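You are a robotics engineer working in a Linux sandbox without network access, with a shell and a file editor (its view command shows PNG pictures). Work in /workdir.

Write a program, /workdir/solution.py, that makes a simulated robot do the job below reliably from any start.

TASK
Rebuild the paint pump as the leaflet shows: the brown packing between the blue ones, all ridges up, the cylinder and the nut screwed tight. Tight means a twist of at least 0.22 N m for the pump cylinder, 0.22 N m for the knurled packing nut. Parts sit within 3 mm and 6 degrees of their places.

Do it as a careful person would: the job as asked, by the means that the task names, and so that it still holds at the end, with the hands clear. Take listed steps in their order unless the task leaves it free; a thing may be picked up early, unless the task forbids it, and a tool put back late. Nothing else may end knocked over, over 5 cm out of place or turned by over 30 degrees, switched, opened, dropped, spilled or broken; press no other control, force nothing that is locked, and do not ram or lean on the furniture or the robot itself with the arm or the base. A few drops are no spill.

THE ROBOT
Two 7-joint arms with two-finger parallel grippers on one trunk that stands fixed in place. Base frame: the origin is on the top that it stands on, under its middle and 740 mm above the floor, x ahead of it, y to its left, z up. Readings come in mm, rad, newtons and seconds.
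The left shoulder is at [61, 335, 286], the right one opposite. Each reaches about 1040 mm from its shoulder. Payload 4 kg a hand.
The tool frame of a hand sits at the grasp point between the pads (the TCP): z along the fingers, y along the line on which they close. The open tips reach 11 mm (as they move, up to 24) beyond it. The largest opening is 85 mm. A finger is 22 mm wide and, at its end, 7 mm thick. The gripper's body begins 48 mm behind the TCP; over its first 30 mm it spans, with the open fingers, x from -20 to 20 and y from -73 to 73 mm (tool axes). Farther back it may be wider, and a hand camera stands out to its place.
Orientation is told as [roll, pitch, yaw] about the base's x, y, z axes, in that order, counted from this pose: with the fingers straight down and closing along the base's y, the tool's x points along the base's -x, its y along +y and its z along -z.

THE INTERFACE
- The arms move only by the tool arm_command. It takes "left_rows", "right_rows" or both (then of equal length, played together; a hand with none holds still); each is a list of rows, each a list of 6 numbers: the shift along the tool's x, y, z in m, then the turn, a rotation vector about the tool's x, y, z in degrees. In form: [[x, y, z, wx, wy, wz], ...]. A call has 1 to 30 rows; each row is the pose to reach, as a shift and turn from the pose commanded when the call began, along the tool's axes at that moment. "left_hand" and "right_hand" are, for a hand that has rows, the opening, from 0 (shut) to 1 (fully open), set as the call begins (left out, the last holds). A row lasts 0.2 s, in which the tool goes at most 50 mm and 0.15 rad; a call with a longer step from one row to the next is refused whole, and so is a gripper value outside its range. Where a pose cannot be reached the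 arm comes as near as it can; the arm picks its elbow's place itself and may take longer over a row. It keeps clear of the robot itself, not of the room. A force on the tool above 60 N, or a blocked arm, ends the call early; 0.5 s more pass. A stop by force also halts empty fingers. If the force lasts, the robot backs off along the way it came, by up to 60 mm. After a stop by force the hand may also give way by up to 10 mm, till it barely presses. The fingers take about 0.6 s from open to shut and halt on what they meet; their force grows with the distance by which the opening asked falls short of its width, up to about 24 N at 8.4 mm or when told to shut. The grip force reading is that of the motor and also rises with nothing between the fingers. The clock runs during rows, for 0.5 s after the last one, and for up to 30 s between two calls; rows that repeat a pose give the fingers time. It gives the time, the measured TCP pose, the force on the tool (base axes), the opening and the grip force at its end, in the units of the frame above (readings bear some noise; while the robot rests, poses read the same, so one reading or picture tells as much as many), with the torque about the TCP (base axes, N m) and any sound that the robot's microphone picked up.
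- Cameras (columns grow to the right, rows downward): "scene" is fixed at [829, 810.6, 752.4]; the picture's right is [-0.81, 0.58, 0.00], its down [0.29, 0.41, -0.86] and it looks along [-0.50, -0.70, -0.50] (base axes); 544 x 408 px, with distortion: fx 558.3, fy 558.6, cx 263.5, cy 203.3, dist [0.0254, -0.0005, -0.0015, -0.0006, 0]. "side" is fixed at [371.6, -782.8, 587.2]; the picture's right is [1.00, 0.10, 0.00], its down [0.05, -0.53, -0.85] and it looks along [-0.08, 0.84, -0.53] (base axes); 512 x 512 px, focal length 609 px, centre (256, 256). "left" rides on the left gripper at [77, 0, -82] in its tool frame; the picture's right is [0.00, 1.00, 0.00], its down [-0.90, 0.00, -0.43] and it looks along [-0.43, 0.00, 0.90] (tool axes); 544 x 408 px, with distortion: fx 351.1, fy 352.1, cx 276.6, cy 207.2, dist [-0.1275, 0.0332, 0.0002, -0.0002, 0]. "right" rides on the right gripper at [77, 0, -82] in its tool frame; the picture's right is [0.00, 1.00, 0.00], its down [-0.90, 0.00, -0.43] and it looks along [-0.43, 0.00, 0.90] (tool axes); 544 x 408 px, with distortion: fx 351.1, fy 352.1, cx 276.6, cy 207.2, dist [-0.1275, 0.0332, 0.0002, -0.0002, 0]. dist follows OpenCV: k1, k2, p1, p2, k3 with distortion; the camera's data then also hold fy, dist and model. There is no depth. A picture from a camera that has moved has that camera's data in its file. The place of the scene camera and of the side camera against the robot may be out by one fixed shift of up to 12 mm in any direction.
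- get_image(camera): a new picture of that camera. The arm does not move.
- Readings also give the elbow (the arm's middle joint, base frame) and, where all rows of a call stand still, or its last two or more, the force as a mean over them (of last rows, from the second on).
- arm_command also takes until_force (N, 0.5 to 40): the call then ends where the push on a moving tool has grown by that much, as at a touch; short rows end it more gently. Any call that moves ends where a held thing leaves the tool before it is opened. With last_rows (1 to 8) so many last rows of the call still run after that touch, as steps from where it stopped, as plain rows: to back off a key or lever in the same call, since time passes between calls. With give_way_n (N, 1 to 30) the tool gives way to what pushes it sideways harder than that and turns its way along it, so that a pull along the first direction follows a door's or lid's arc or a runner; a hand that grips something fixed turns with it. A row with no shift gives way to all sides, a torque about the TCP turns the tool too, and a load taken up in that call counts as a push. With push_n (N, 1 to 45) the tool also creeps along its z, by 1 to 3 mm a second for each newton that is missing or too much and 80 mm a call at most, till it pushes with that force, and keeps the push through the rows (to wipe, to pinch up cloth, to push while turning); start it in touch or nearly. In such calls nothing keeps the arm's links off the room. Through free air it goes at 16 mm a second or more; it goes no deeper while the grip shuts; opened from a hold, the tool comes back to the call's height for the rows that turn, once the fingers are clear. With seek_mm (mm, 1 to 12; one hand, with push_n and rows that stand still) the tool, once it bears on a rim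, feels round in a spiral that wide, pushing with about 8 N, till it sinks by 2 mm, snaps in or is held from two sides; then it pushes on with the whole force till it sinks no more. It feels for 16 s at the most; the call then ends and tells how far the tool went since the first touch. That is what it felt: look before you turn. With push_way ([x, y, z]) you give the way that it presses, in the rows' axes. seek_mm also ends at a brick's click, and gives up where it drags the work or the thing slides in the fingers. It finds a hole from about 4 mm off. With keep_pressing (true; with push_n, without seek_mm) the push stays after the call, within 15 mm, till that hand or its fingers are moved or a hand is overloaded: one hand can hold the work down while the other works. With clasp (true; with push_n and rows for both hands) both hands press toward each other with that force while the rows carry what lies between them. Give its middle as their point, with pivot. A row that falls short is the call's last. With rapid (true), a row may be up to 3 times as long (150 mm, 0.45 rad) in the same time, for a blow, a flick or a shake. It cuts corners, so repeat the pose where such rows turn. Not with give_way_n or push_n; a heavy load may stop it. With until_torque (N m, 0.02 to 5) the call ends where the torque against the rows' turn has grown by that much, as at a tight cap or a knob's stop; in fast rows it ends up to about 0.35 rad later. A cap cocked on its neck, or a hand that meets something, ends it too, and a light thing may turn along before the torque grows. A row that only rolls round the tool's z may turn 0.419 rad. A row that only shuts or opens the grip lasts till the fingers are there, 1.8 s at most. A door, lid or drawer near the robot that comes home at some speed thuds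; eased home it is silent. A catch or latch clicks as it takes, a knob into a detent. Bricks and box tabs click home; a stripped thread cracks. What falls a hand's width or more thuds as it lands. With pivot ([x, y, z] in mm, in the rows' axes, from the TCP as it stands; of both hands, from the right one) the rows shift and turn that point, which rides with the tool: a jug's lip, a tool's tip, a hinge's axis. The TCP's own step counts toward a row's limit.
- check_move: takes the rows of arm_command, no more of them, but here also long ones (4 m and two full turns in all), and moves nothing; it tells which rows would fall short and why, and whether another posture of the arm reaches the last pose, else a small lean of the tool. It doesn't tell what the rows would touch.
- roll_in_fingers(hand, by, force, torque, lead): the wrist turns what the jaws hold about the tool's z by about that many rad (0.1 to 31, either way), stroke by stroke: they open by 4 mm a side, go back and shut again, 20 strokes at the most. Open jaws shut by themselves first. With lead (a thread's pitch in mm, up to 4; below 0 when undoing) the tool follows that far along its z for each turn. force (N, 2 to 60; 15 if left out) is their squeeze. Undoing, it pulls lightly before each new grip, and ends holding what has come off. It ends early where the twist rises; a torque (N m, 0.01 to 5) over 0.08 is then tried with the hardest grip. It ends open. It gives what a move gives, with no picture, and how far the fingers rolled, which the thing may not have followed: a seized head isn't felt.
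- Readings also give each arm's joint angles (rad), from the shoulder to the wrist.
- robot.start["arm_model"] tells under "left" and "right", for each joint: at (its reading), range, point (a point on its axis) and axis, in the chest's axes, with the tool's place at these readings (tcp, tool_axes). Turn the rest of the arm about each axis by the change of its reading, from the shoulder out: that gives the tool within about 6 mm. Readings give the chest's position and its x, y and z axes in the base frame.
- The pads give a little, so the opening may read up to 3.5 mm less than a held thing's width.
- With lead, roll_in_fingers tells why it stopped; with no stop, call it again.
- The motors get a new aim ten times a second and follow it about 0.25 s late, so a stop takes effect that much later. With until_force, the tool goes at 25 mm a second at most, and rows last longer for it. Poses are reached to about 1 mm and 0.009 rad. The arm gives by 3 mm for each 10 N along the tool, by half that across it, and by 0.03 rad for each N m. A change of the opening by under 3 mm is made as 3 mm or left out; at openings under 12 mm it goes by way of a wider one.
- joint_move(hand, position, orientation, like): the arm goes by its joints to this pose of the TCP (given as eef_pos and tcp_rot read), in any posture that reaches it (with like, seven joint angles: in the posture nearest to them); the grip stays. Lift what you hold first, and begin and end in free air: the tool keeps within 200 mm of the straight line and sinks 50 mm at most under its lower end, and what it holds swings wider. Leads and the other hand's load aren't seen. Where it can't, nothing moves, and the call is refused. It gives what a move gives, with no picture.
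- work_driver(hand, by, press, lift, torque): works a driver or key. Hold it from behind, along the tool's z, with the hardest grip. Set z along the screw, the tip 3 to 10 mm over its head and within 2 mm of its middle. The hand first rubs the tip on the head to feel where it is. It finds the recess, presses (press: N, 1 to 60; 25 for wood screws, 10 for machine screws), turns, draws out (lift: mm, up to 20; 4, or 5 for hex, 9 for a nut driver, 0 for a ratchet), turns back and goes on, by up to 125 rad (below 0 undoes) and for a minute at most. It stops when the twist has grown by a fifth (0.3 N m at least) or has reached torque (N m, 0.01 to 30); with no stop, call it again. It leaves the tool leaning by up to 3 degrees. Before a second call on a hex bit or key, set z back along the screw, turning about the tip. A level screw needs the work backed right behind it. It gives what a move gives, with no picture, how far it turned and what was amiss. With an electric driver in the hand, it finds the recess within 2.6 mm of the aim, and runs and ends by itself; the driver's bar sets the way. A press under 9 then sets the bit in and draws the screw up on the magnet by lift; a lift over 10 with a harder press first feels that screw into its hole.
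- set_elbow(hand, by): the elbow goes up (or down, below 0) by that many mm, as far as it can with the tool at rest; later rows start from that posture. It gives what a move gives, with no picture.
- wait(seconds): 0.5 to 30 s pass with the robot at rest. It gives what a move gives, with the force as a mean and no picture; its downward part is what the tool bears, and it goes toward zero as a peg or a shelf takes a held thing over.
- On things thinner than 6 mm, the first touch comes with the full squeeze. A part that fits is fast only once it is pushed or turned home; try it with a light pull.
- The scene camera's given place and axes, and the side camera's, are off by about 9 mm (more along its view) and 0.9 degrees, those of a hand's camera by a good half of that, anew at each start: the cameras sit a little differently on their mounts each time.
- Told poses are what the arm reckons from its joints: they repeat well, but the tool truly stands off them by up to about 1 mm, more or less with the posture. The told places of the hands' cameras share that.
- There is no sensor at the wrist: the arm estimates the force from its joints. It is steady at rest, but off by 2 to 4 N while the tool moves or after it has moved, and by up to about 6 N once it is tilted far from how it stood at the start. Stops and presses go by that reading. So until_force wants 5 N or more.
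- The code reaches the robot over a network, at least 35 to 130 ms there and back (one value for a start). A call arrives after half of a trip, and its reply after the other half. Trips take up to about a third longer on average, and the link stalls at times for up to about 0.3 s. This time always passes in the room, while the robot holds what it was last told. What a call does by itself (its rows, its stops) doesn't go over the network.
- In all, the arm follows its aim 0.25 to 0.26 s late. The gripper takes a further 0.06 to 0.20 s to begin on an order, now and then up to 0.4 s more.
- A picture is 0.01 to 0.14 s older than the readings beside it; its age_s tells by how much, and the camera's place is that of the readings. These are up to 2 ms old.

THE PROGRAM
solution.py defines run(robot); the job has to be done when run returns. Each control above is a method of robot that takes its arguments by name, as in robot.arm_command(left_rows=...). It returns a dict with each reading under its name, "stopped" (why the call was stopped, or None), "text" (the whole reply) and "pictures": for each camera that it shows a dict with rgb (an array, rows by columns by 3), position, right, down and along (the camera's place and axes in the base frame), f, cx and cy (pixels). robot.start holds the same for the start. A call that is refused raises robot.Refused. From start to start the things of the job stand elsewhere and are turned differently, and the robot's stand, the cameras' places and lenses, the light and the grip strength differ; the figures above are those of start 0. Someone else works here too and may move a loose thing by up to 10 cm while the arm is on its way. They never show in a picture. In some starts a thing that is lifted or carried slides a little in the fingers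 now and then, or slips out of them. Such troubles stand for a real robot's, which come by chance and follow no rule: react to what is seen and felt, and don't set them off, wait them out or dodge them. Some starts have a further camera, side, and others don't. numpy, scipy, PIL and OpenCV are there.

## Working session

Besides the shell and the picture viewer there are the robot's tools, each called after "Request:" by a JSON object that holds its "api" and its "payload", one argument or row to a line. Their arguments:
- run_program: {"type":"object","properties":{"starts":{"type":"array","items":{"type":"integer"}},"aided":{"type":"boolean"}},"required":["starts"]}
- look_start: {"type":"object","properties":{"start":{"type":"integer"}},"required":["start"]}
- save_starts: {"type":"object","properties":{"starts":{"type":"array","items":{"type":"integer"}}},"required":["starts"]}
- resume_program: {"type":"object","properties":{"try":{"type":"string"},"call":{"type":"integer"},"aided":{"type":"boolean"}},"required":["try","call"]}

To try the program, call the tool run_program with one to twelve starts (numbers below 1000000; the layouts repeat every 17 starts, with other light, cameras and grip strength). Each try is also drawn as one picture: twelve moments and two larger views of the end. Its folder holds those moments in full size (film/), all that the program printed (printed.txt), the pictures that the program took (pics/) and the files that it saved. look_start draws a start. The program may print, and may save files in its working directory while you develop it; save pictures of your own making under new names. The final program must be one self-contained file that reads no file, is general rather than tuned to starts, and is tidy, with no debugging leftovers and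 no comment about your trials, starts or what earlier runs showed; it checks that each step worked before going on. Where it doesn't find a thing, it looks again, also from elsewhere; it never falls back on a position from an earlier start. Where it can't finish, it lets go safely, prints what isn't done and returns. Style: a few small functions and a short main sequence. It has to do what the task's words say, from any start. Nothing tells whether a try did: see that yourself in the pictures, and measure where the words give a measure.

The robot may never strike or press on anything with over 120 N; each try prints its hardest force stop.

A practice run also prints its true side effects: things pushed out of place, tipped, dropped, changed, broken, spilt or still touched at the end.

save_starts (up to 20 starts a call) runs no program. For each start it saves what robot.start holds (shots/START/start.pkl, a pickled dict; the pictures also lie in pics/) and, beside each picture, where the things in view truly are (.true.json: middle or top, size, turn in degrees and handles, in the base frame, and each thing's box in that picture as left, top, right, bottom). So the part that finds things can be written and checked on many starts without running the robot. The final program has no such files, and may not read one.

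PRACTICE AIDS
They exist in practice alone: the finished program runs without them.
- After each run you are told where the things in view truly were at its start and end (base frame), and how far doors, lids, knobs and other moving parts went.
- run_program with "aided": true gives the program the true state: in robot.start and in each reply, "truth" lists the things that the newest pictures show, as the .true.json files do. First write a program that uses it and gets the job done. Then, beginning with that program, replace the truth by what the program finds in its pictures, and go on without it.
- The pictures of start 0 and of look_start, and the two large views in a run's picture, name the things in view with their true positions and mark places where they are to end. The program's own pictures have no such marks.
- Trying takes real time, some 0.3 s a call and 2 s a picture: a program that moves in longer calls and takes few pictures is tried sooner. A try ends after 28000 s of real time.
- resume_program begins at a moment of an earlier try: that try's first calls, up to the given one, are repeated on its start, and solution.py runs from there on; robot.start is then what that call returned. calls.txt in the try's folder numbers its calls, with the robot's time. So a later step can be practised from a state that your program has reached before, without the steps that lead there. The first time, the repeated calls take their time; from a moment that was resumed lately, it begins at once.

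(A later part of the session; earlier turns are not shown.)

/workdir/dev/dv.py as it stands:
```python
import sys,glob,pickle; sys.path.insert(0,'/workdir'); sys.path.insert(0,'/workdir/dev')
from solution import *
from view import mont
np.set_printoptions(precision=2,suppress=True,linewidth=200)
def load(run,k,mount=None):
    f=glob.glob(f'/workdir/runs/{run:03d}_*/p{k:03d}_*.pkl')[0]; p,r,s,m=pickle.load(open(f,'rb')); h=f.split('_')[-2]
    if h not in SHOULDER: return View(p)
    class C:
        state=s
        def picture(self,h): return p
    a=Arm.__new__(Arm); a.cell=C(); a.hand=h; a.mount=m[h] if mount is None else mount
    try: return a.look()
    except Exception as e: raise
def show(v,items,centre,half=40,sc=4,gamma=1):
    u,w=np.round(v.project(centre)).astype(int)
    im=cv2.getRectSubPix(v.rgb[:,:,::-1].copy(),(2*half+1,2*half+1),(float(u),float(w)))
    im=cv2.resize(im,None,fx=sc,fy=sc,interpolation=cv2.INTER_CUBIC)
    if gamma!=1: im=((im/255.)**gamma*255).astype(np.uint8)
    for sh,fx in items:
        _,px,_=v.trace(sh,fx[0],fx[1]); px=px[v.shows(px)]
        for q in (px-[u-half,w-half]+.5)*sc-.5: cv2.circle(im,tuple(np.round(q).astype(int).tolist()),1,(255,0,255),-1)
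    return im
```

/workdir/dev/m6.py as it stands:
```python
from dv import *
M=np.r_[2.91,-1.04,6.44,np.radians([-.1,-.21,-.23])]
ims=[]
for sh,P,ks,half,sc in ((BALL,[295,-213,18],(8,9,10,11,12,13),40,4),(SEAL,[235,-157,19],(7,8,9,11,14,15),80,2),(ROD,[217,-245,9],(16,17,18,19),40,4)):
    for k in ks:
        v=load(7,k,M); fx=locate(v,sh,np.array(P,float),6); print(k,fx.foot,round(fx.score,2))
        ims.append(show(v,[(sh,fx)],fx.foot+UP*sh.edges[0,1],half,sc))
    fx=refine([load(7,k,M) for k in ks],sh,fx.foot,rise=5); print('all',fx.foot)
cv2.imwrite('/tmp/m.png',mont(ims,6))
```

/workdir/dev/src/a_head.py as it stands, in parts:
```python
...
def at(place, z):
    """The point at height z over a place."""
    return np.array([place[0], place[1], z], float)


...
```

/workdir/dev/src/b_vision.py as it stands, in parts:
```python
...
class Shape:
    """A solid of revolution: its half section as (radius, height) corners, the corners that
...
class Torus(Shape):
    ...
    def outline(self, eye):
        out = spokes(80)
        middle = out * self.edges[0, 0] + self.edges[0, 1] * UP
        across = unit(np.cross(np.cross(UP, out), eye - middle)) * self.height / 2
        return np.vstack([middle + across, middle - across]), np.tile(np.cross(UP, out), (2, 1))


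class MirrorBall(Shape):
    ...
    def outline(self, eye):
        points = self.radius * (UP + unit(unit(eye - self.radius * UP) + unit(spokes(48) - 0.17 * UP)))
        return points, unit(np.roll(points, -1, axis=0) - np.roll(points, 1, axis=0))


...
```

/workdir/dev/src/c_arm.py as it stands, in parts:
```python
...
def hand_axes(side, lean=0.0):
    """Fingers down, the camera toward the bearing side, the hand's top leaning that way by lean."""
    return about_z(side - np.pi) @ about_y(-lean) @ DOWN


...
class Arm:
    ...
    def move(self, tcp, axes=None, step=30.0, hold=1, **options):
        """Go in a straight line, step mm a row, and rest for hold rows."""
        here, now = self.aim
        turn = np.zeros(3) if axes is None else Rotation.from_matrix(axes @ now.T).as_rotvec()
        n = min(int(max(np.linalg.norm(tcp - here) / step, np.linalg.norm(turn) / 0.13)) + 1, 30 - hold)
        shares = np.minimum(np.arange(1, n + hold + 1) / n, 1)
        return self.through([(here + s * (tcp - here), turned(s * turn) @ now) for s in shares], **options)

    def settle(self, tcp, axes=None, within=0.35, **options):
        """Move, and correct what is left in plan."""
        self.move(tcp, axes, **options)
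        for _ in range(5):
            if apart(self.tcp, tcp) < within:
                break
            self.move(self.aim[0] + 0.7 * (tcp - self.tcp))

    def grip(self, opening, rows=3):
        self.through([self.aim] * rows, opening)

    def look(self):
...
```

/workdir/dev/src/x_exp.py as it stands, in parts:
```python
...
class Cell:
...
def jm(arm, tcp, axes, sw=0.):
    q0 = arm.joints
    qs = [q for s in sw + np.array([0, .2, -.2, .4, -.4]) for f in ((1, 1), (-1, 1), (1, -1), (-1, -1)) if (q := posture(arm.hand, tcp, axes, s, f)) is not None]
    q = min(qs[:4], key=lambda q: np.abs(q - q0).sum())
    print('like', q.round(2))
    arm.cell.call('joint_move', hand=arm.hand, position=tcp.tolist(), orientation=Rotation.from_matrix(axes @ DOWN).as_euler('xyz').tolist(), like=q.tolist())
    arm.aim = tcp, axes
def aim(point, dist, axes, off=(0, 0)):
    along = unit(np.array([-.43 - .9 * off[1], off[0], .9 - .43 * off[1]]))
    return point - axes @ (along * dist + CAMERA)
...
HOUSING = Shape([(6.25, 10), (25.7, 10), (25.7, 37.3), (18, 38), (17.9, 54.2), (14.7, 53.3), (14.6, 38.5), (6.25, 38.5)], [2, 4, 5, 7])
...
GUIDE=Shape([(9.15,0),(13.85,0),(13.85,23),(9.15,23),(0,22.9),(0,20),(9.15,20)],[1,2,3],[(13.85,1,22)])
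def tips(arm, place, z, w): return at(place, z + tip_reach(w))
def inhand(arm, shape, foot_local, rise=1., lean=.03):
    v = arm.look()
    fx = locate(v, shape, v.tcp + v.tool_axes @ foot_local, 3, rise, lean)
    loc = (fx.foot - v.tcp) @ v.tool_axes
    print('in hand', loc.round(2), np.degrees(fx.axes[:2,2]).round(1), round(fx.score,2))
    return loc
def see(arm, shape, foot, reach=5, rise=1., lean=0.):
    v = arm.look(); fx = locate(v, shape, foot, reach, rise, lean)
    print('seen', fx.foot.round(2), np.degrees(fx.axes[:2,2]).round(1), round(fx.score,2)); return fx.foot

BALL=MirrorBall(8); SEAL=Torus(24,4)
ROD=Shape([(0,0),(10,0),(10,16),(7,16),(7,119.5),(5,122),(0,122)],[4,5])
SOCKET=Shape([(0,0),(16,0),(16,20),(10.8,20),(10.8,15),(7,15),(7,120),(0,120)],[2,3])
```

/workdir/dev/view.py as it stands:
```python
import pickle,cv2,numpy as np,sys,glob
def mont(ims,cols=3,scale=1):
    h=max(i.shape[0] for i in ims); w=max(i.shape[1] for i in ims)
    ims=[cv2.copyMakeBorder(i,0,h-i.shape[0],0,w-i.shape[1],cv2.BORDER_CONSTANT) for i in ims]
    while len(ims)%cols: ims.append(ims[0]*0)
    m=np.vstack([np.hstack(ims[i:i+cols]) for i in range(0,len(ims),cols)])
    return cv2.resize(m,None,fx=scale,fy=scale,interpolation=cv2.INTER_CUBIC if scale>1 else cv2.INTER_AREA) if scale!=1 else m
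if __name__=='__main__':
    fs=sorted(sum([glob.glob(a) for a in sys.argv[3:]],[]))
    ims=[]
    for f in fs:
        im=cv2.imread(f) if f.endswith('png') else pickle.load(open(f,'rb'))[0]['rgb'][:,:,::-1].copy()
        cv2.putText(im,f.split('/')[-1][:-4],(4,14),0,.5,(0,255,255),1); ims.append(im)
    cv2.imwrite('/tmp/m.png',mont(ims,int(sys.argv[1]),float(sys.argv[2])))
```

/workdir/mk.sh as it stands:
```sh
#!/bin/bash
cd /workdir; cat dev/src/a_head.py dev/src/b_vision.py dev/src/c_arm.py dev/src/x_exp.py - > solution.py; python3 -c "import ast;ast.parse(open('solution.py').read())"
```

View /tmp/m.png

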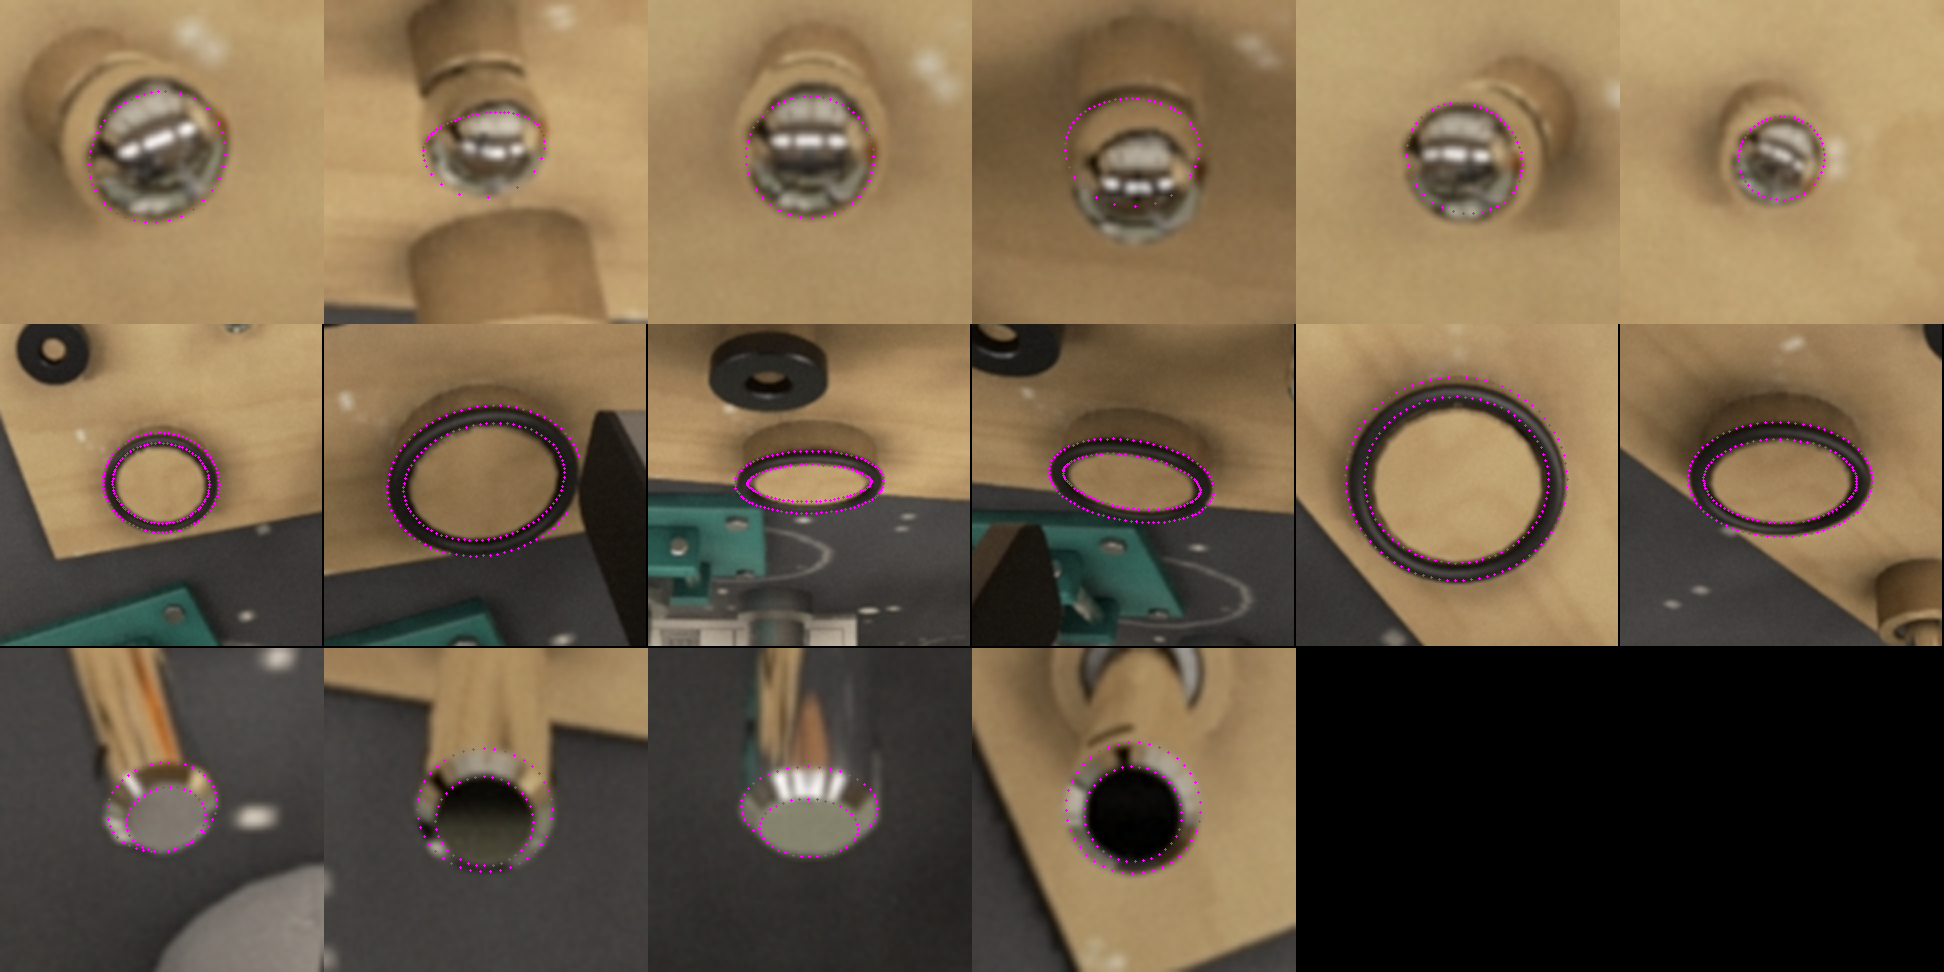

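```bash
cd /workdir && sed -i 's/spokes(48) - 0.17 \* UP/spokes(48) - 0.27 * UP/; s/return np.vstack(\[middle + across, middle - across\]), np.tile(np.cross(UP, out), (2, 1))/return middle + across, np.cross(UP, out)/' dev/src/b_vision.py && sed -i 's/SEAL=Torus(24,4)/SEAL=Torus(23.6,4)/; s/(7,16),(7,119.5),(5,122)/(6.8,16),(6.8,119.7),(5,122)/' dev/src/x_exp.py && cat >> dev/src/x_exp.py <<'E'
def pick(L, shape, P, ax, tipz, w, squeeze=0, up=130):
    L.move(at(L.aim[0], max(up, L.aim[0][2])))
    L.move(at(P, max(up, L.aim[0][2])), ax, step=45, opening=w+12)
    L.move(tips(L,P,P[2]+shape.height+25,w),ax)
    P=see(L,shape,P,rise=0)
    L.settle(tips(L,P,tipz,w),step=8,within=.6)
    L.grip(squeeze,4); L.look()
    loc=(P-L.tcp)@L.axes; print(loc)
    L.move(L.aim[0]+[0,0,12],step=4)
    L.move(at(P,up))
    return loc
E
./mk.sh <<'E'
def run(robot):
    c=Cell(robot); L,R=c.arms['left'],c.arms['right']
    L.mount=np.r_[2.91,-1.04,6.44,np.radians([-.1,-.21,-.23])]
    ax=hand_axes(-.4); H=np.array([115.9,-69.7,0])
    loc=pick(L,BALL,np.array([295,-212.5,18]),ax,22.5,16)
    L.move(at(H,130),step=45); H=see(L,HOUSING,H,rise=0)
    L.move(at(H,58)-ax@loc); 
    L.settle(at(H,51)-ax@loc,step=3); L.look()
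    L.grip(24,4); L.look()
    L.move(at(H,130)); L.look()
    loc=pick(L,GUIDE,np.array([282,-282,9]),ax,23,28,up=170)
    loc=inhand(L,GUIDE,loc,rise=.3,lean=.01)
    L.move(at(H,170),step=45); H=see(L,HOUSING,H,rise=0)
    L.settle(at(H,62)-ax@loc); L.look()
    L.move(at(H,40)-ax@loc,step=2.,until_force=5); L.look()
    L.grip(36,4); L.look()
    L.move(at(H,130)); L.look()
    P=np.array([235,-156,19.])
    L.move(at(P,130),opening=58,step=45); L.move(tips(L,P,45,48)); P=see(L,SEAL,P,rise=0)
    L.settle(tips(L,P,19,48),step=8,within=.6); L.look()
    for w in (49,46,43,40):
        L.grip(w,4); L.look()
E
cd dev; python3 m6.py
```

```text
8 [ 294.64 -212.35   18.  ] 0.71
9 [ 294.8  -212.43   18.  ] 0.56
10 [ 295.51 -212.45   18.  ] 0.67
11 [ 302.18 -212.95   18.  ] 0.6
12 [ 295.48 -212.84   18.  ] 0.69
13 [ 294.63 -212.25   18.  ] 0.61
all [ 294.51 -212.39   17.87]
7 [ 235.85 -155.98   19.  ] 0.95
8 [ 235.67 -156.02   19.  ] 0.89
9 [ 235.51 -156.     19.  ] 0.76
11 [ 236.25 -156.17   19.  ] 0.84
14 [ 235.66 -155.72   19.  ] 0.96
15 [ 235.4 -155.9   19. ] 0.9
all [ 235.58 -155.91   18.86]
16 [ 217.85 -244.4     9.  ] 0.55
17 [ 218.03 -244.24    9.  ] 0.53
18 [ 217.93 -243.99    9.  ] 0.67
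19 [ 217.79 -244.32    9.  ] 0.71
all [ 217.95 -244.24    9.01]
```

Request:
{"api": "resume_program", "payload": {
  "try": "010_start0",
  "call": 88
}}

```text
start 0: the program ran to its end; ended at 159 s after 55 calls; force stops 0; side effects: pm barrel seal is still touched; picture: runs/011_start0/film.png
truly, at the start (base frame, mm): valve seat middle [306.0, -144.0, 22.0], turned 80.0 degrees; valve ball middle [294.0, -213.0, 26.0], turned 80.0 degrees; ball guide middle [282.0, -282.0, 21.0], turned 80.0 degrees; black seal middle [235.0, -157.0, 21.0], turned 80.0 degrees; piston rod middle [217.0, -245.0, 70.0], turned 80.0 degrees; green gland middle [302.0, 171.0, 22.0], turned 87.0 degrees; blue packing middle [224.0, 45.0, 21.0], turned 87.0 degrees; brown packing middle [298.0, 106.0, 21.0], turned 87.0 degrees; blue packing middle [228.0, 110.0, 21.0], turned 87.0 degrees; brass gland middle [232.0, 174.0, 23.0], turned 87.0 degrees; pump cylinder middle [-21.0, -145.0, 52.0], turned 69.0 degrees; knurled packing nut middle [48.0, 109.0, 13.0], turned 65.0 degrees; packing board middle [263.0, 108.0, 11.0], turned 87.0 degrees; valve parts board middle [260.0, -207.0, 15.0], turned 80.0 degrees
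truly, at the end (base frame, mm): ball guide middle [116.0, -70.0, 56.0], turned 84.0 degrees; black seal middle [235.0, -156.0, 21.0], turned 80.0 degrees; piston rod middle [217.0, -245.0, 70.0], turned 80.0 degrees; green gland middle [302.0, 171.0, 22.0], turned 87.0 degrees; blue packing middle [224.0, 45.0, 21.0], turned 87.0 degrees; brown packing middle [298.0, 106.0, 21.0], turned 87.0 degrees; blue packing middle [228.0, 110.0, 21.0], turned 87.0 degrees; brass gland middle [232.0, 174.0, 23.0], turned 87.0 degrees; pump cylinder middle [-21.0, -145.0, 52.0], turned 69.0 degrees; knurled packing nut middle [48.0, 109.0, 13.0], turned 65.0 degrees; valve parts board middle [259.0, -207.0, 15.0], turned 80.0 degrees; packing board middle [263.0, 108.0, 11.0], turned 87.0 degrees; leaflet middle [-181.0, 3.0, 133.0], turned 92.0 degrees
, 0.6, 0.5] T [-0.02, 0.08, 0.11]
      picture 8 left
[ 0.16945687 -0.44002946 36.99973872]
   60  134.9 arm_c l [283.1, -282.2, 58.3] [0.0, -0.002, 2.733] w 26.9 24.2 F [1.7, 1.2, 0.2] T [0.0, 0.35, 0.07]
   65  136.5 arm_c l [282.1, -283.0, 169.4] [0.0, -0.002, 2.733] w 26.9 23.7 F [0.2, 2.1, 0.4] T [-0.31, 0.03, 0.24]
      picture 9 left
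in hand [-1.92 -0.26 38.75] [ 1.3 -0.6] 0.77
   72  138.9 arm_c l [115.8, -69.7, 170.0] [0.0, -0.002, 2.733] w 26.9 24.2 F [0.7, -1.1, 0.3] T [0.25, 0.32, 0.05]
      picture 10 left
seen [115.5  -69.52   0.  ] [-0.  0.] 0.75
   77  140.4 arm_c l [117.2, -69.7, 100.7] [0.0, -0.002, 2.733] w 26.9 23.8 F [-0.8, 0.8, 1.2] T [-0.15, 0.13, 0.12]
   79  141.4 arm_c l [117.5, -71.7, 100.8] [0.0, -0.002, 2.733] w 26.9 24.1 F [-1.4, 1.6, 1.0] T [-0.06, 0.03, 0.2]
   81  142.4 arm_c l [117.4, -70.5, 100.7] [0.0, -0.002, 2.733] w 26.9 23.7 F [0.7, 1.0, -0.6] T [-0.05, 0.19, 0.31]
      picture 11 left
   87  144.6 arm_c l [117.0, -70.8, 90.0] [0.0, -0.002, 2.733] w 26.9 23.9 F [0.0, -0.1, 1.4] T [0.17, 0.11, 0.17] stopped in row 7 (left hand): the force on the tool changed by as much as was asked; the commanded pose now lies on the row's line, as far along as the tool got
      picture 12 left
   91  146.3 arm_c l [117.1, -70.8, 90.0] [0.0, -0.002, 2.733] w 36.4 0.0 F [0.4, -0.3, 1.3] T [0.19, 0.12, 0.18]
      picture 13 left
   94  147.5 arm_c l [115.6, -69.6, 130.3] [0.0, -0.002, 2.733] w 36.4 0.1 F [1.3, 1.1, 0.9] T [-0.1, 0.47, 0.04]
      picture 14 left
   97  149.2 arm_c l [235.9, -155.3, 130.6] [0.0, -0.003, 2.733] w 58.0 0.1 F [1.0, 2.2, -0.6] T [-0.2, 0.21, 0.14]
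   99  150.6 arm_c l [235.4, -155.3, 66.0] [0.0, -0.002, 2.733] w 58.0 0.0 F [0.8, 0.4, 1.1] T [0.06, 0.26, 0.27]
      picture 15 left
seen [ 235.71 -155.91   19.  ] [ 0. -0.] 0.96
  103  152.4 arm_c l [236.1, -155.6, 40.0] [0.0, -0.002, 2.733] w 58.0 0.0 F [0.7, 0.4, 2.2] T [-0.15, 0.34, 0.29]
      picture 16 left
  107  154.1 arm_c l [236.1, -155.5, 40.5] [0.0, -0.002, 2.733] w 49.1 0.1 F [-0.3, 0.6, 0.7] T [-0.14, 0.2, 0.23]
      picture 17 left
  111  155.6 arm_c l [236.1, -155.5, 40.5] [0.0, -0.002, 2.733] w 46.4 0.1 F [-0.3, 0.4, 0.8] T [-0.12, 0.2, 0.23]
      picture 18 left
  117  157.2 arm_c l [236.3, -155.4, 40.5] [0.0, -0.002, 2.733] w 46.4 16.8 F [-0.4, 0.6, 1.1] T [-0.12, 0.17, 0.23]
      picture 19 left
  122  158.8 arm_c l [236.3, -155.4, 40.5] [0.0, -0.002, 2.733] w 46.4 17.4 F [-0.4, 0.5, 1.1] T [-0.13, 0.18, 0.23]
      picture 20 left
```

```bash
cd /workdir && tail -n 4 runs/010_start0/calls.txt; cat runs/011_start0/printed.txt | grep -v picture | cut -c1-150;  python3 dev/view.py 5 0.72 'runs/011_start0/p*pkl'
```

```text
87 103.7 s arm_command
88 103.8 s get_image
89 105.2 s arm_command
90 105.3 s get_image
    1  104.8 arm_c l [116.4, -69.5, 130.0] [0.0, -0.002, 2.742] w 36.0 0.0 F [-0.7, 0.9, -0.4] T [-0.23, 0.01, 0.23]
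    4  106.8 arm_c l [294.7, -213.5, 129.4] [0.0, -0.003, 2.735] w 28.1 0.0 F [0.3, 1.4, 0.9] T [-0.16, 0.09, 0.13]
    6  108.0 arm_c l [294.8, -214.1, 82.7] [0.0, -0.002, 2.733] w 28.1 0.1 F [0.2, 1.1, -0.5] T [-0.12, 0.22, 0.24]
seen [ 294.55 -212.39   18.  ] [-0. -0.] 0.64
    9  109.9 arm_c l [294.1, -213.6, 46.1] [0.0, -0.002, 2.733] w 28.1 0.1 F [-0.4, 1.6, 0.0] T [-0.32, 0.04, 0.14]
   10  110.9 arm_c l [294.5, -212.9, 46.2] [0.0, -0.002, 2.733] w 28.1 0.0 F [-0.6, 1.5, -0.7] T [-0.25, -0.07, 0.1]
   13  112.7 arm_c l [294.6, -212.9, 46.2] [0.0, -0.002, 2.733] w 16.0 24.1 F [-0.3, 2.0, -0.1] T [-0.21, -0.06, 0.08]
[-0.18850939 -0.4500254  28.20043376]
   17  114.4 arm_c l [294.0, -213.1, 58.3] [0.0, -0.002, 2.733] w 16.0 23.7 F [0.1, 1.8, -0.3] T [-0.17, -0.01, 0.26]
   20  115.8 arm_c l [293.6, -213.5, 129.8] [0.0, -0.002, 2.733] w 16.0 23.7 F [0.0, 0.8, -0.5] T [0.02, 0.06, 0.19]
   24  117.8 arm_c l [115.8, -69.9, 129.9] [0.0, -0.002, 2.735] w 16.0 23.4 F [1.4, 0.4, -0.2] T [0.0, 0.21, 0.02]
seen [115.67 -69.47   0.  ] [-0.  0.] 0.76
   28  119.2 arm_c l [115.6, -69.9, 86.1] [0.0, -0.002, 2.733] w 16.0 23.1 F [-0.1, 0.3, 1.0] T [-0.09, 0.09, 0.19]
   30  120.5 arm_c l [115.9, -70.1, 78.9] [0.0, -0.002, 2.733] w 16.0 24.3 F [0.6, -0.1, 0.4] T [-0.07, 0.21, 0.16]
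   35  122.4 arm_c l [115.9, -70.1, 78.9] [0.0, -0.002, 2.733] w 24.5 0.0 F [0.4, 0.0, 0.3] T [-0.07, 0.19, 0.18]
   38  123.7 arm_c l [116.0, -69.8, 130.3] [0.0, 0.0, 2.733] w 24.5 0.1 F [0.7, 0.9, 0.3] T [-0.04, 0.33, 0.16]
   41  125.0 arm_c l [115.7, -70.2, 170.0] [0.002, -0.002, 2.733] w 24.5 0.0 F [0.3, 2.2, -0.6] T [-0.22, 0.19, 0.07]
   43  127.1 arm_c l [281.5, -283.6, 169.0] [0.0, -0.003, 2.733] w 40.5 0.0 F [0.9, 1.1, 0.6] T [-0.04, 0.44, 0.21]
   46  128.5 arm_c l [281.6, -283.2, 79.8] [0.0, -0.002, 2.733] w 40.5 0.0 F [0.3, 1.2, 0.2] T [-0.04, 0.11, 0.16]
seen [ 282.96 -281.53    9.  ] [0. 0.] 0.79
   49  130.4 arm_c l [281.7, -282.5, 45.9] [0.0, -0.002, 2.733] w 40.5 0.0 F [1.1, -0.6, 0.7] T [0.29, 0.36, 0.25]
   51  131.4 arm_c l [282.9, -281.9, 46.1] [0.0, -0.002, 2.733] w 40.5 0.0 F [-0.6, 0.7, 0.5] T [-0.04, 0.07, 0.12]
   54  133.2 arm_c l [282.7, -281.9, 46.0] [0.0, -0.002, 2.733] w 26.9 23.7 F [-0.7, 0.6, 0.5] T [-0.02, 0.08, 0.11]
[ 0.16945687 -0.44002946 36.99973872]
   60  134.9 arm_c l [283.1, -282.2, 58.3] [0.0, -0.002, 2.733] w 26.9 24.2 F [1.7, 1.2, 0.2] T [0.0, 0.35, 0.07]
   65  136.5 arm_c l [282.1, -283.0, 169.4] [0.0, -0.002, 2.733] w 26.9 23.7 F [0.2, 2.1, 0.4] T [-0.31, 0.03, 0.24]
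in hand [-1.92 -0.26 38.75] [ 1.3 -0.6] 0.77
   72  138.9 arm_c l [115.8, -69.7, 170.0] [0.0, -0.002, 2.733] w 26.9 24.2 F [0.7, -1.1, 0.3] T [0.25, 0.32, 0.05]
seen [115.5  -69.52   0.  ] [-0.  0.] 0.75
   77  140.4 arm_c l [117.2, -69.7, 100.7] [0.0, -0.002, 2.733] w 26.9 23.8 F [-0.8, 0.8, 1.2] T [-0.15, 0.13, 0.12]
   79  141.4 arm_c l [117.5, -71.7, 100.8] [0.0, -0.002, 2.733] w 26.9 24.1 F [-1.4, 1.6, 1.0] T [-0.06, 0.03, 0.2]
   81  142.4 arm_c l [117.4, -70.5, 100.7] [0.0, -0.002, 2.733] w 26.9 23.7 F [0.7, 1.0, -0.6] T [-0.05, 0.19, 0.31]
   87  144.6 arm_c l [117.0, -70.8, 90.0] [0.0, -0.002, 2.733] w 26.9 23.9 F [0.0, -0.1, 1.4] T [0.17, 0.11, 0.17] stopped in row 7 (left hand): the f
   91  146.3 arm_c l [117.1, -70.8, 90.0] [0.0, -0.002, 2.733] w 36.4 0.0 F [0.4, -0.3, 1.3] T [0.19, 0.12, 0.18]
   94  147.5 arm_c l [115.6, -69.6, 130.3] [0.0, -0.002, 2.733] w 36.4 0.1 F [1.3, 1.1, 0.9] T [-0.1, 0.47, 0.04]
   97  149.2 arm_c l [235.9, -155.3, 130.6] [0.0, -0.003, 2.733] w 58.0 0.1 F [1.0, 2.2, -0.6] T [-0.2, 0.21, 0.14]
   99  150.6 arm_c l [235.4, -155.3, 66.0] [0.0, -0.002, 2.733] w 58.0 0.0 F [0.8, 0.4, 1.1] T [0.06, 0.26, 0.27]
seen [ 235.71 -155.91   19.  ] [ 0. -0.] 0.96
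  103  152.4 arm_c l [236.1, -155.6, 40.0] [0.0, -0.002, 2.733] w 58.0 0.0 F [0.7, 0.4, 2.2] T [-0.15, 0.34, 0.29]
  107  154.1 arm_c l [236.1, -155.5, 40.5] [0.0, -0.002, 2.733] w 49.1 0.1 F [-0.3, 0.6, 0.7] T [-0.14, 0.2, 0.23]
  111  155.6 arm_c l [236.1, -155.5, 40.5] [0.0, -0.002, 2.733] w 46.4 0.1 F [-0.3, 0.4, 0.8] T [-0.12, 0.2, 0.23]
  117  157.2 arm_c l [236.3, -155.4, 40.5] [0.0, -0.002, 2.733] w 46.4 16.8 F [-0.4, 0.6, 1.1] T [-0.12, 0.17, 0.23]
  122  158.8 arm_c l [236.3, -155.4, 40.5] [0.0, -0.002, 2.733] w 46.4 17.4 F [-0.4, 0.5, 1.1] T [-0.13, 0.18, 0.23]
```

View /tmp/m.png

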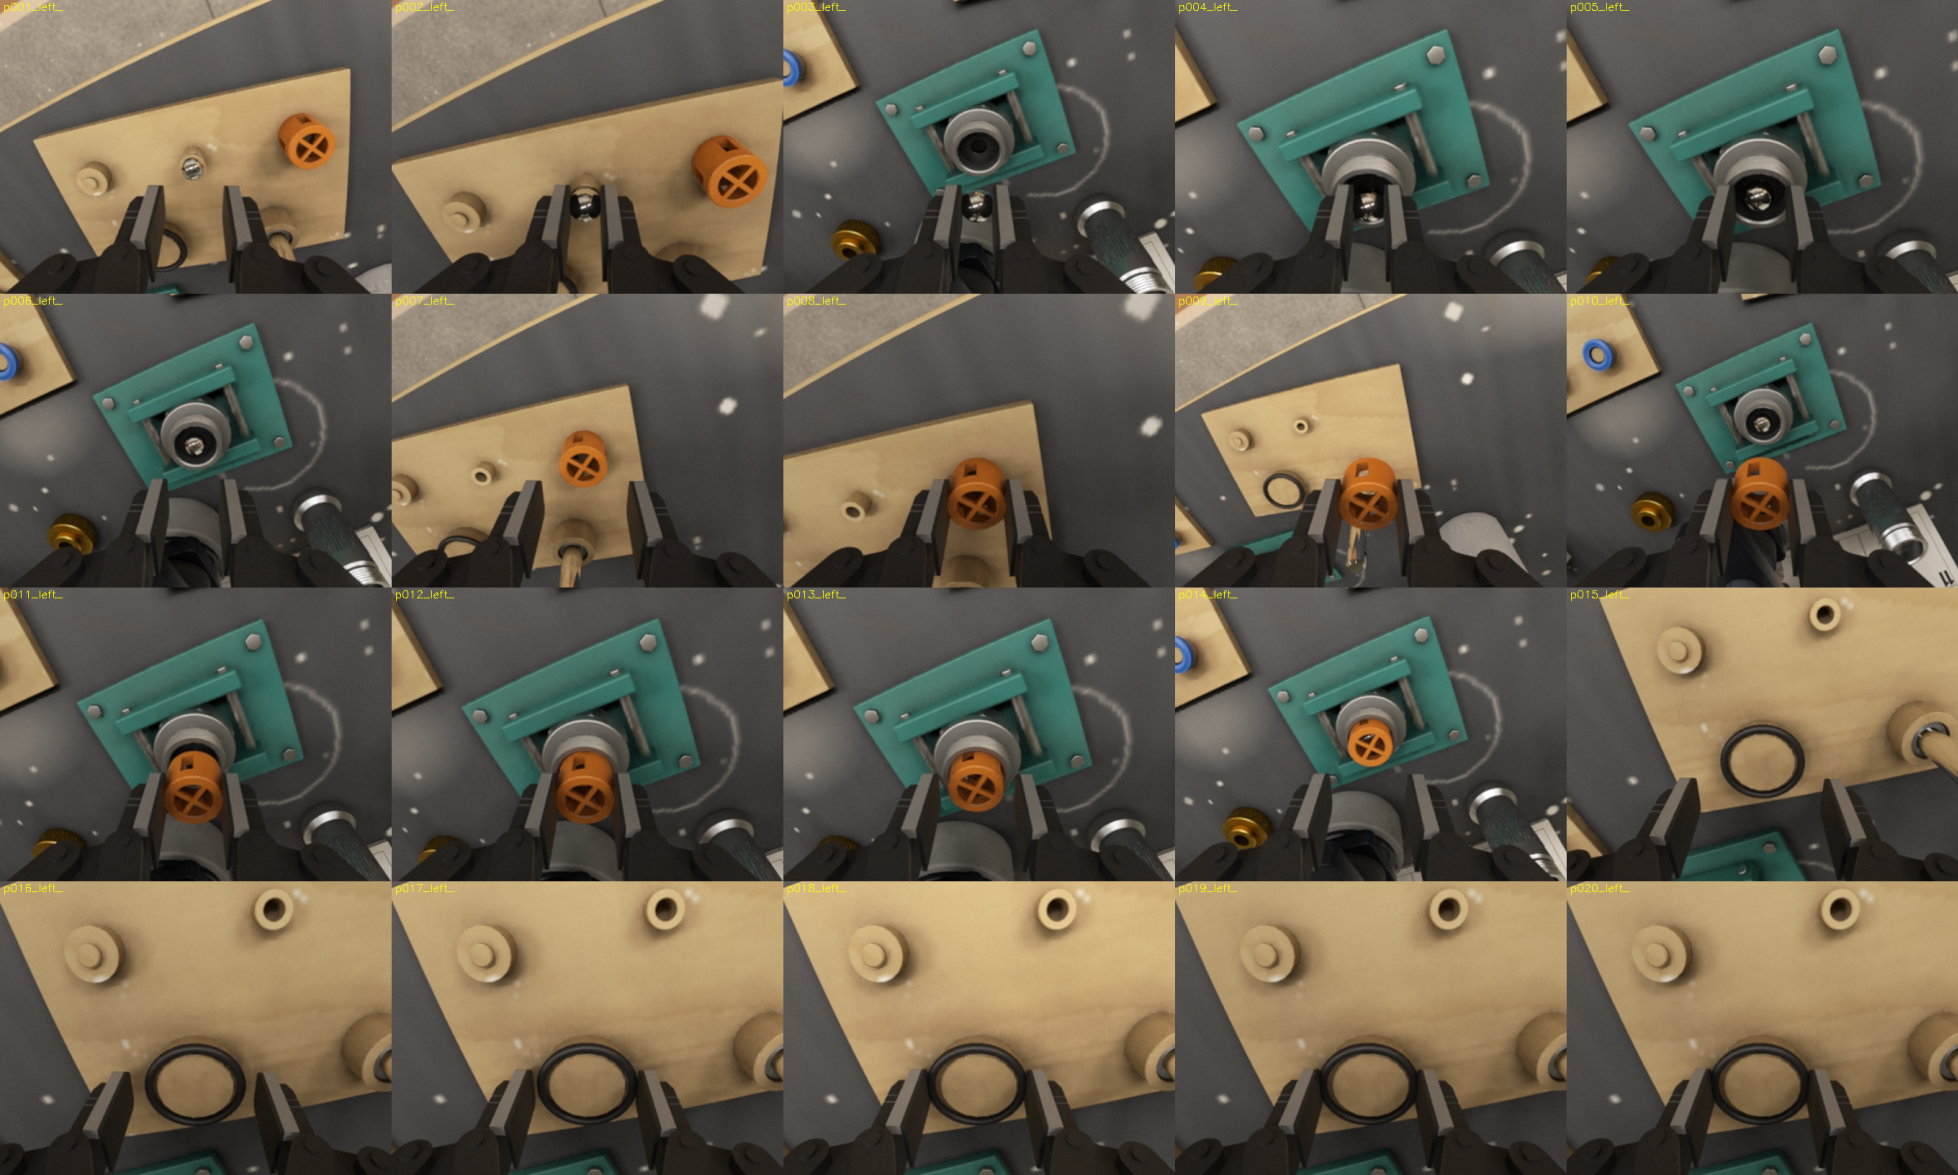

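```bash
cd /workdir && tail -n 2 runs/011_start0/calls.txt; cat >> dev/src/x_exp.py <<'E'
CYL=Shape([(20,0),(24.6,0),(24.6,15),(19,20),(19,90),(17.8,91),(17.8,104),(14.3,104),(14.3,80),(11,80),(11,20),(20,20)],[1,2,6,7],[(19,25,85)])
NUT=Shape([(20,0),(25,0),(25,18),(15,19),(15,26),(8.2,26),(8.2,16),(20,16)],[1,2,4,5])
E
./mk.sh <<'E'
def run(robot):
    c=Cell(robot); L,R=c.arms['left'],c.arms['right']
    L.mount=np.r_[2.91,-1.04,6.44,np.radians([-.1,-.21,-.23])]
    ax=hand_axes(-.4); H=np.array([115.7,-69.6,0]); P=np.array([235.7,-155.9,19])
    L.grip(0); loc=(P-L.tcp)@L.axes
    L.move(L.aim[0]+[0,0,12],step=4); L.move(at(P,130))
    loc=inhand(L,SEAL,loc,0,0)
    L.move(at(H,130),step=45); H=see(L,HOUSING,H,rise=0)
    L.settle(at(H,70)-ax@loc); L.look()
    L.move(at(H,36)-ax@loc,step=3.,until_force=5); L.look()
    L.grip(54,4); L.look()
    L.move(at(H,130)); L.look()
    L.move(at(H,230))
    C=np.array([-21,-145,0.]); ax=hand_axes(-.3)
    jm(L,at(C,220),ax,-.5)
    C=see(L,CYL,C,rise=0)
    L.move(at(C,150),opening=52); C=see(L,CYL,C,rise=0)
    L.settle(at(C,90),step=15,within=.6); L.look()
    L.grip(0,4); L.look()
    L.move(at(C,200)); L.look()
    print(L.joints)
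E
```

```text
142 158.8 s arm_command
143 158.8 s get_image
```

Request:
{"api": "resume_program", "payload": {
  "try": "011_start0",
  "call": 142
}}

```text
start 0: the program ran to its end; ended at 185 s after 25 calls; force stops 0; side effects: pm barrel is still touched; picture: runs/012_start0/film.png
truly, at the start (base frame, mm): valve seat middle [306.0, -144.0, 22.0], turned 80.0 degrees; valve ball middle [294.0, -213.0, 26.0], turned 80.0 degrees; ball guide middle [282.0, -282.0, 21.0], turned 80.0 degrees; black seal middle [235.0, -157.0, 21.0], turned 80.0 degrees; piston rod middle [217.0, -245.0, 70.0], turned 80.0 degrees; green gland middle [302.0, 171.0, 22.0], turned 87.0 degrees; blue packing middle [224.0, 45.0, 21.0], turned 87.0 degrees; brown packing middle [298.0, 106.0, 21.0], turned 87.0 degrees; blue packing middle [228.0, 110.0, 21.0], turned 87.0 degrees; brass gland middle [232.0, 174.0, 23.0], turned 87.0 degrees; pump cylinder middle [-21.0, -145.0, 52.0], turned 69.0 degrees; knurled packing nut middle [48.0, 109.0, 13.0], turned 65.0 degrees; packing board middle [263.0, 108.0, 11.0], turned 87.0 degrees; valve parts board middle [260.0, -207.0, 15.0], turned 80.0 degrees
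truly, at the end (base frame, mm): valve ball middle [115.0, -69.0, 49.0], turned 78.0 degrees; ball guide middle [116.0, -70.0, 56.0], turned 84.0 degrees; black seal middle [115.0, -70.0, 40.0], turned 80.0 degrees; piston rod middle [217.0, -245.0, 70.0], turned 80.0 degrees; green gland middle [302.0, 171.0, 22.0], turned 87.0 degrees; blue packing middle [224.0, 45.0, 21.0], turned 87.0 degrees; brown packing middle [298.0, 106.0, 21.0], turned 87.0 degrees; blue packing middle [228.0, 110.0, 21.0], turned 87.0 degrees; brass gland middle [232.0, 174.0, 23.0], turned 87.0 degrees; pump cylinder middle [-21.0, -144.0, 162.0], turned 69.0 degrees; knurled packing nut middle [48.0, 109.0, 13.0], turned 65.0 degrees; leaflet middle [-181.0, 3.0, 133.0], turned 92.0 degrees; valve parts board middle [259.0, -207.0, 15.0], turned 80.0 degrees; packing board middle [263.0, 108.0, 11.0], turned 87.0 degrees
    2  159.9 arm_c l [236.1, -155.5, 40.5] [0.0, -0.002, 2.733] w 46.4 23.6 F [-0.3, 0.7, 0.7] T [-0.14, 0.2, 0.22]
    6  161.5 arm_c l [236.4, -154.9, 52.5] [0.0, -0.002, 2.733] w 46.4 23.5 F [-0.6, 0.9, -1.6] T [0.02, 0.05, 0.25]
    9  162.9 arm_c l [235.9, -155.7, 130.2] [0.0, -0.004, 2.733] w 46.4 23.5 F [0.2, 0.6, 0.2] T [0.18, 0.1, 0.11]
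      picture 1 left
in hand [-0.27 -0.22 21.5 ] [ 0. -0.] 0.86
   14  164.7 arm_c l [115.5, -69.7, 129.8] [0.0, -0.004, 2.733] w 46.4 23.2 F [0.9, 0.7, 0.2] T [0.16, 0.1, 0.01]
      picture 2 left
seen [115.78 -69.53   0.  ] [-0.  0.] 0.57
   18  166.1 arm_c l [115.7, -69.7, 91.3] [0.0, -0.002, 2.733] w 46.4 23.5 F [-0.1, 2.1, -0.6] T [-0.17, 0.02, 0.32]
      picture 3 left
   24  169.4 arm_c l [116.0, -70.0, 59.5] [0.0, -0.002, 2.733] w 46.4 23.3 F [0.4, 1.4, 1.8] T [-0.12, 0.16, 0.24] stopped in row 13 (left hand): the force on the tool changed by as much as was asked; the commanded pose now lies on the row's line, as far along as the tool got
      picture 4 left
   27  171.1 arm_c l [116.0, -70.0, 59.5] [0.0, -0.002, 2.733] w 54.4 0.1 F [0.1, 1.4, 1.4] T [-0.13, 0.12, 0.23]
      picture 5 left
   30  172.6 arm_c l [115.6, -69.7, 130.1] [0.0, -0.002, 2.733] w 54.4 0.0 F [0.5, 0.6, 1.5] T [0.07, 0.19, 0.21]
      picture 6 left
   33  174.3 arm_c l [115.8, -69.4, 230.6] [0.002, -0.002, 2.733] w 54.4 0.0 F [0.0, 0.2, 0.7] T [-0.05, 0.11, 0.08]
like [ 1.23  0.61 -0.85  1.51  0.47  1.24 -1.85]
   37  177.0 joint l [-20.7, -144.9, 219.6] [0.002, 0.002, 2.842] w 54.4 0.0 F [-0.8, 0.3, 0.1] T [0.08, 0.12, 0.22]
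      picture 7 left
seen [ -19.64 -144.76   -0.  ] [ 0. -0.] 0.74
   40  178.6 arm_c l [-19.7, -144.2, 150.0] [0.002, 0.0, 2.842] w 51.2 0.2 F [-0.2, 0.6, 0.4] T [-0.02, 0.05, 0.11]
      picture 8 left
seen [ -20.19 -144.41   -0.  ] [0. 0.] 0.66
   43  180.6 arm_c l [-20.2, -144.3, 89.9] [0.002, 0.0, 2.842] w 51.2 0.1 F [-0.1, 0.2, 1.5] T [0.18, 0.18, 0.21]
      picture 9 left
   47  182.7 arm_c l [-20.0, -144.3, 90.1] [0.0, 0.002, 2.842] w 38.8 23.9 F [0.8, 0.8, 0.9] T [-0.07, 0.3, 0.11]
      picture 10 left
   51  184.4 arm_c l [-20.2, -144.2, 200.4] [0.0, 0.0, 2.842] w 38.8 23.8 F [-0.5, 1.0, -6.9] T [-0.11, 0.04, 0.3]
      picture 11 left
[ 1.264  0.632 -0.785  1.529  0.471  1.178 -1.838]
```

```bash
cd /workdir && tail -n 2 runs/012_start0/calls.txt; cat runs/012_start0/printed.txt | grep -v picture | cut -c1-150;  python3 dev/view.py 4 0.9 'runs/012_start0/p*pkl'
```

```text
166 184.4 s arm_command
167 184.5 s get_image
    2  159.9 arm_c l [236.1, -155.5, 40.5] [0.0, -0.002, 2.733] w 46.4 23.6 F [-0.3, 0.7, 0.7] T [-0.14, 0.2, 0.22]
    6  161.5 arm_c l [236.4, -154.9, 52.5] [0.0, -0.002, 2.733] w 46.4 23.5 F [-0.6, 0.9, -1.6] T [0.02, 0.05, 0.25]
    9  162.9 arm_c l [235.9, -155.7, 130.2] [0.0, -0.004, 2.733] w 46.4 23.5 F [0.2, 0.6, 0.2] T [0.18, 0.1, 0.11]
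in hand [-0.27 -0.22 21.5 ] [ 0. -0.] 0.86
   14  164.7 arm_c l [115.5, -69.7, 129.8] [0.0, -0.004, 2.733] w 46.4 23.2 F [0.9, 0.7, 0.2] T [0.16, 0.1, 0.01]
seen [115.78 -69.53   0.  ] [-0.  0.] 0.57
   18  166.1 arm_c l [115.7, -69.7, 91.3] [0.0, -0.002, 2.733] w 46.4 23.5 F [-0.1, 2.1, -0.6] T [-0.17, 0.02, 0.32]
   24  169.4 arm_c l [116.0, -70.0, 59.5] [0.0, -0.002, 2.733] w 46.4 23.3 F [0.4, 1.4, 1.8] T [-0.12, 0.16, 0.24] stopped in row 13 (left hand): the 
   27  171.1 arm_c l [116.0, -70.0, 59.5] [0.0, -0.002, 2.733] w 54.4 0.1 F [0.1, 1.4, 1.4] T [-0.13, 0.12, 0.23]
   30  172.6 arm_c l [115.6, -69.7, 130.1] [0.0, -0.002, 2.733] w 54.4 0.0 F [0.5, 0.6, 1.5] T [0.07, 0.19, 0.21]
   33  174.3 arm_c l [115.8, -69.4, 230.6] [0.002, -0.002, 2.733] w 54.4 0.0 F [0.0, 0.2, 0.7] T [-0.05, 0.11, 0.08]
like [ 1.23  0.61 -0.85  1.51  0.47  1.24 -1.85]
   37  177.0 joint l [-20.7, -144.9, 219.6] [0.002, 0.002, 2.842] w 54.4 0.0 F [-0.8, 0.3, 0.1] T [0.08, 0.12, 0.22]
seen [ -19.64 -144.76   -0.  ] [ 0. -0.] 0.74
   40  178.6 arm_c l [-19.7, -144.2, 150.0] [0.002, 0.0, 2.842] w 51.2 0.2 F [-0.2, 0.6, 0.4] T [-0.02, 0.05, 0.11]
seen [ -20.19 -144.41   -0.  ] [0. 0.] 0.66
   43  180.6 arm_c l [-20.2, -144.3, 89.9] [0.002, 0.0, 2.842] w 51.2 0.1 F [-0.1, 0.2, 1.5] T [0.18, 0.18, 0.21]
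   47  182.7 arm_c l [-20.0, -144.3, 90.1] [0.0, 0.002, 2.842] w 38.8 23.9 F [0.8, 0.8, 0.9] T [-0.07, 0.3, 0.11]
   51  184.4 arm_c l [-20.2, -144.2, 200.4] [0.0, 0.0, 2.842] w 38.8 23.8 F [-0.5, 1.0, -6.9] T [-0.11, 0.04, 0.3]
[ 1.264  0.632 -0.785  1.529  0.471  1.178 -1.838]
```

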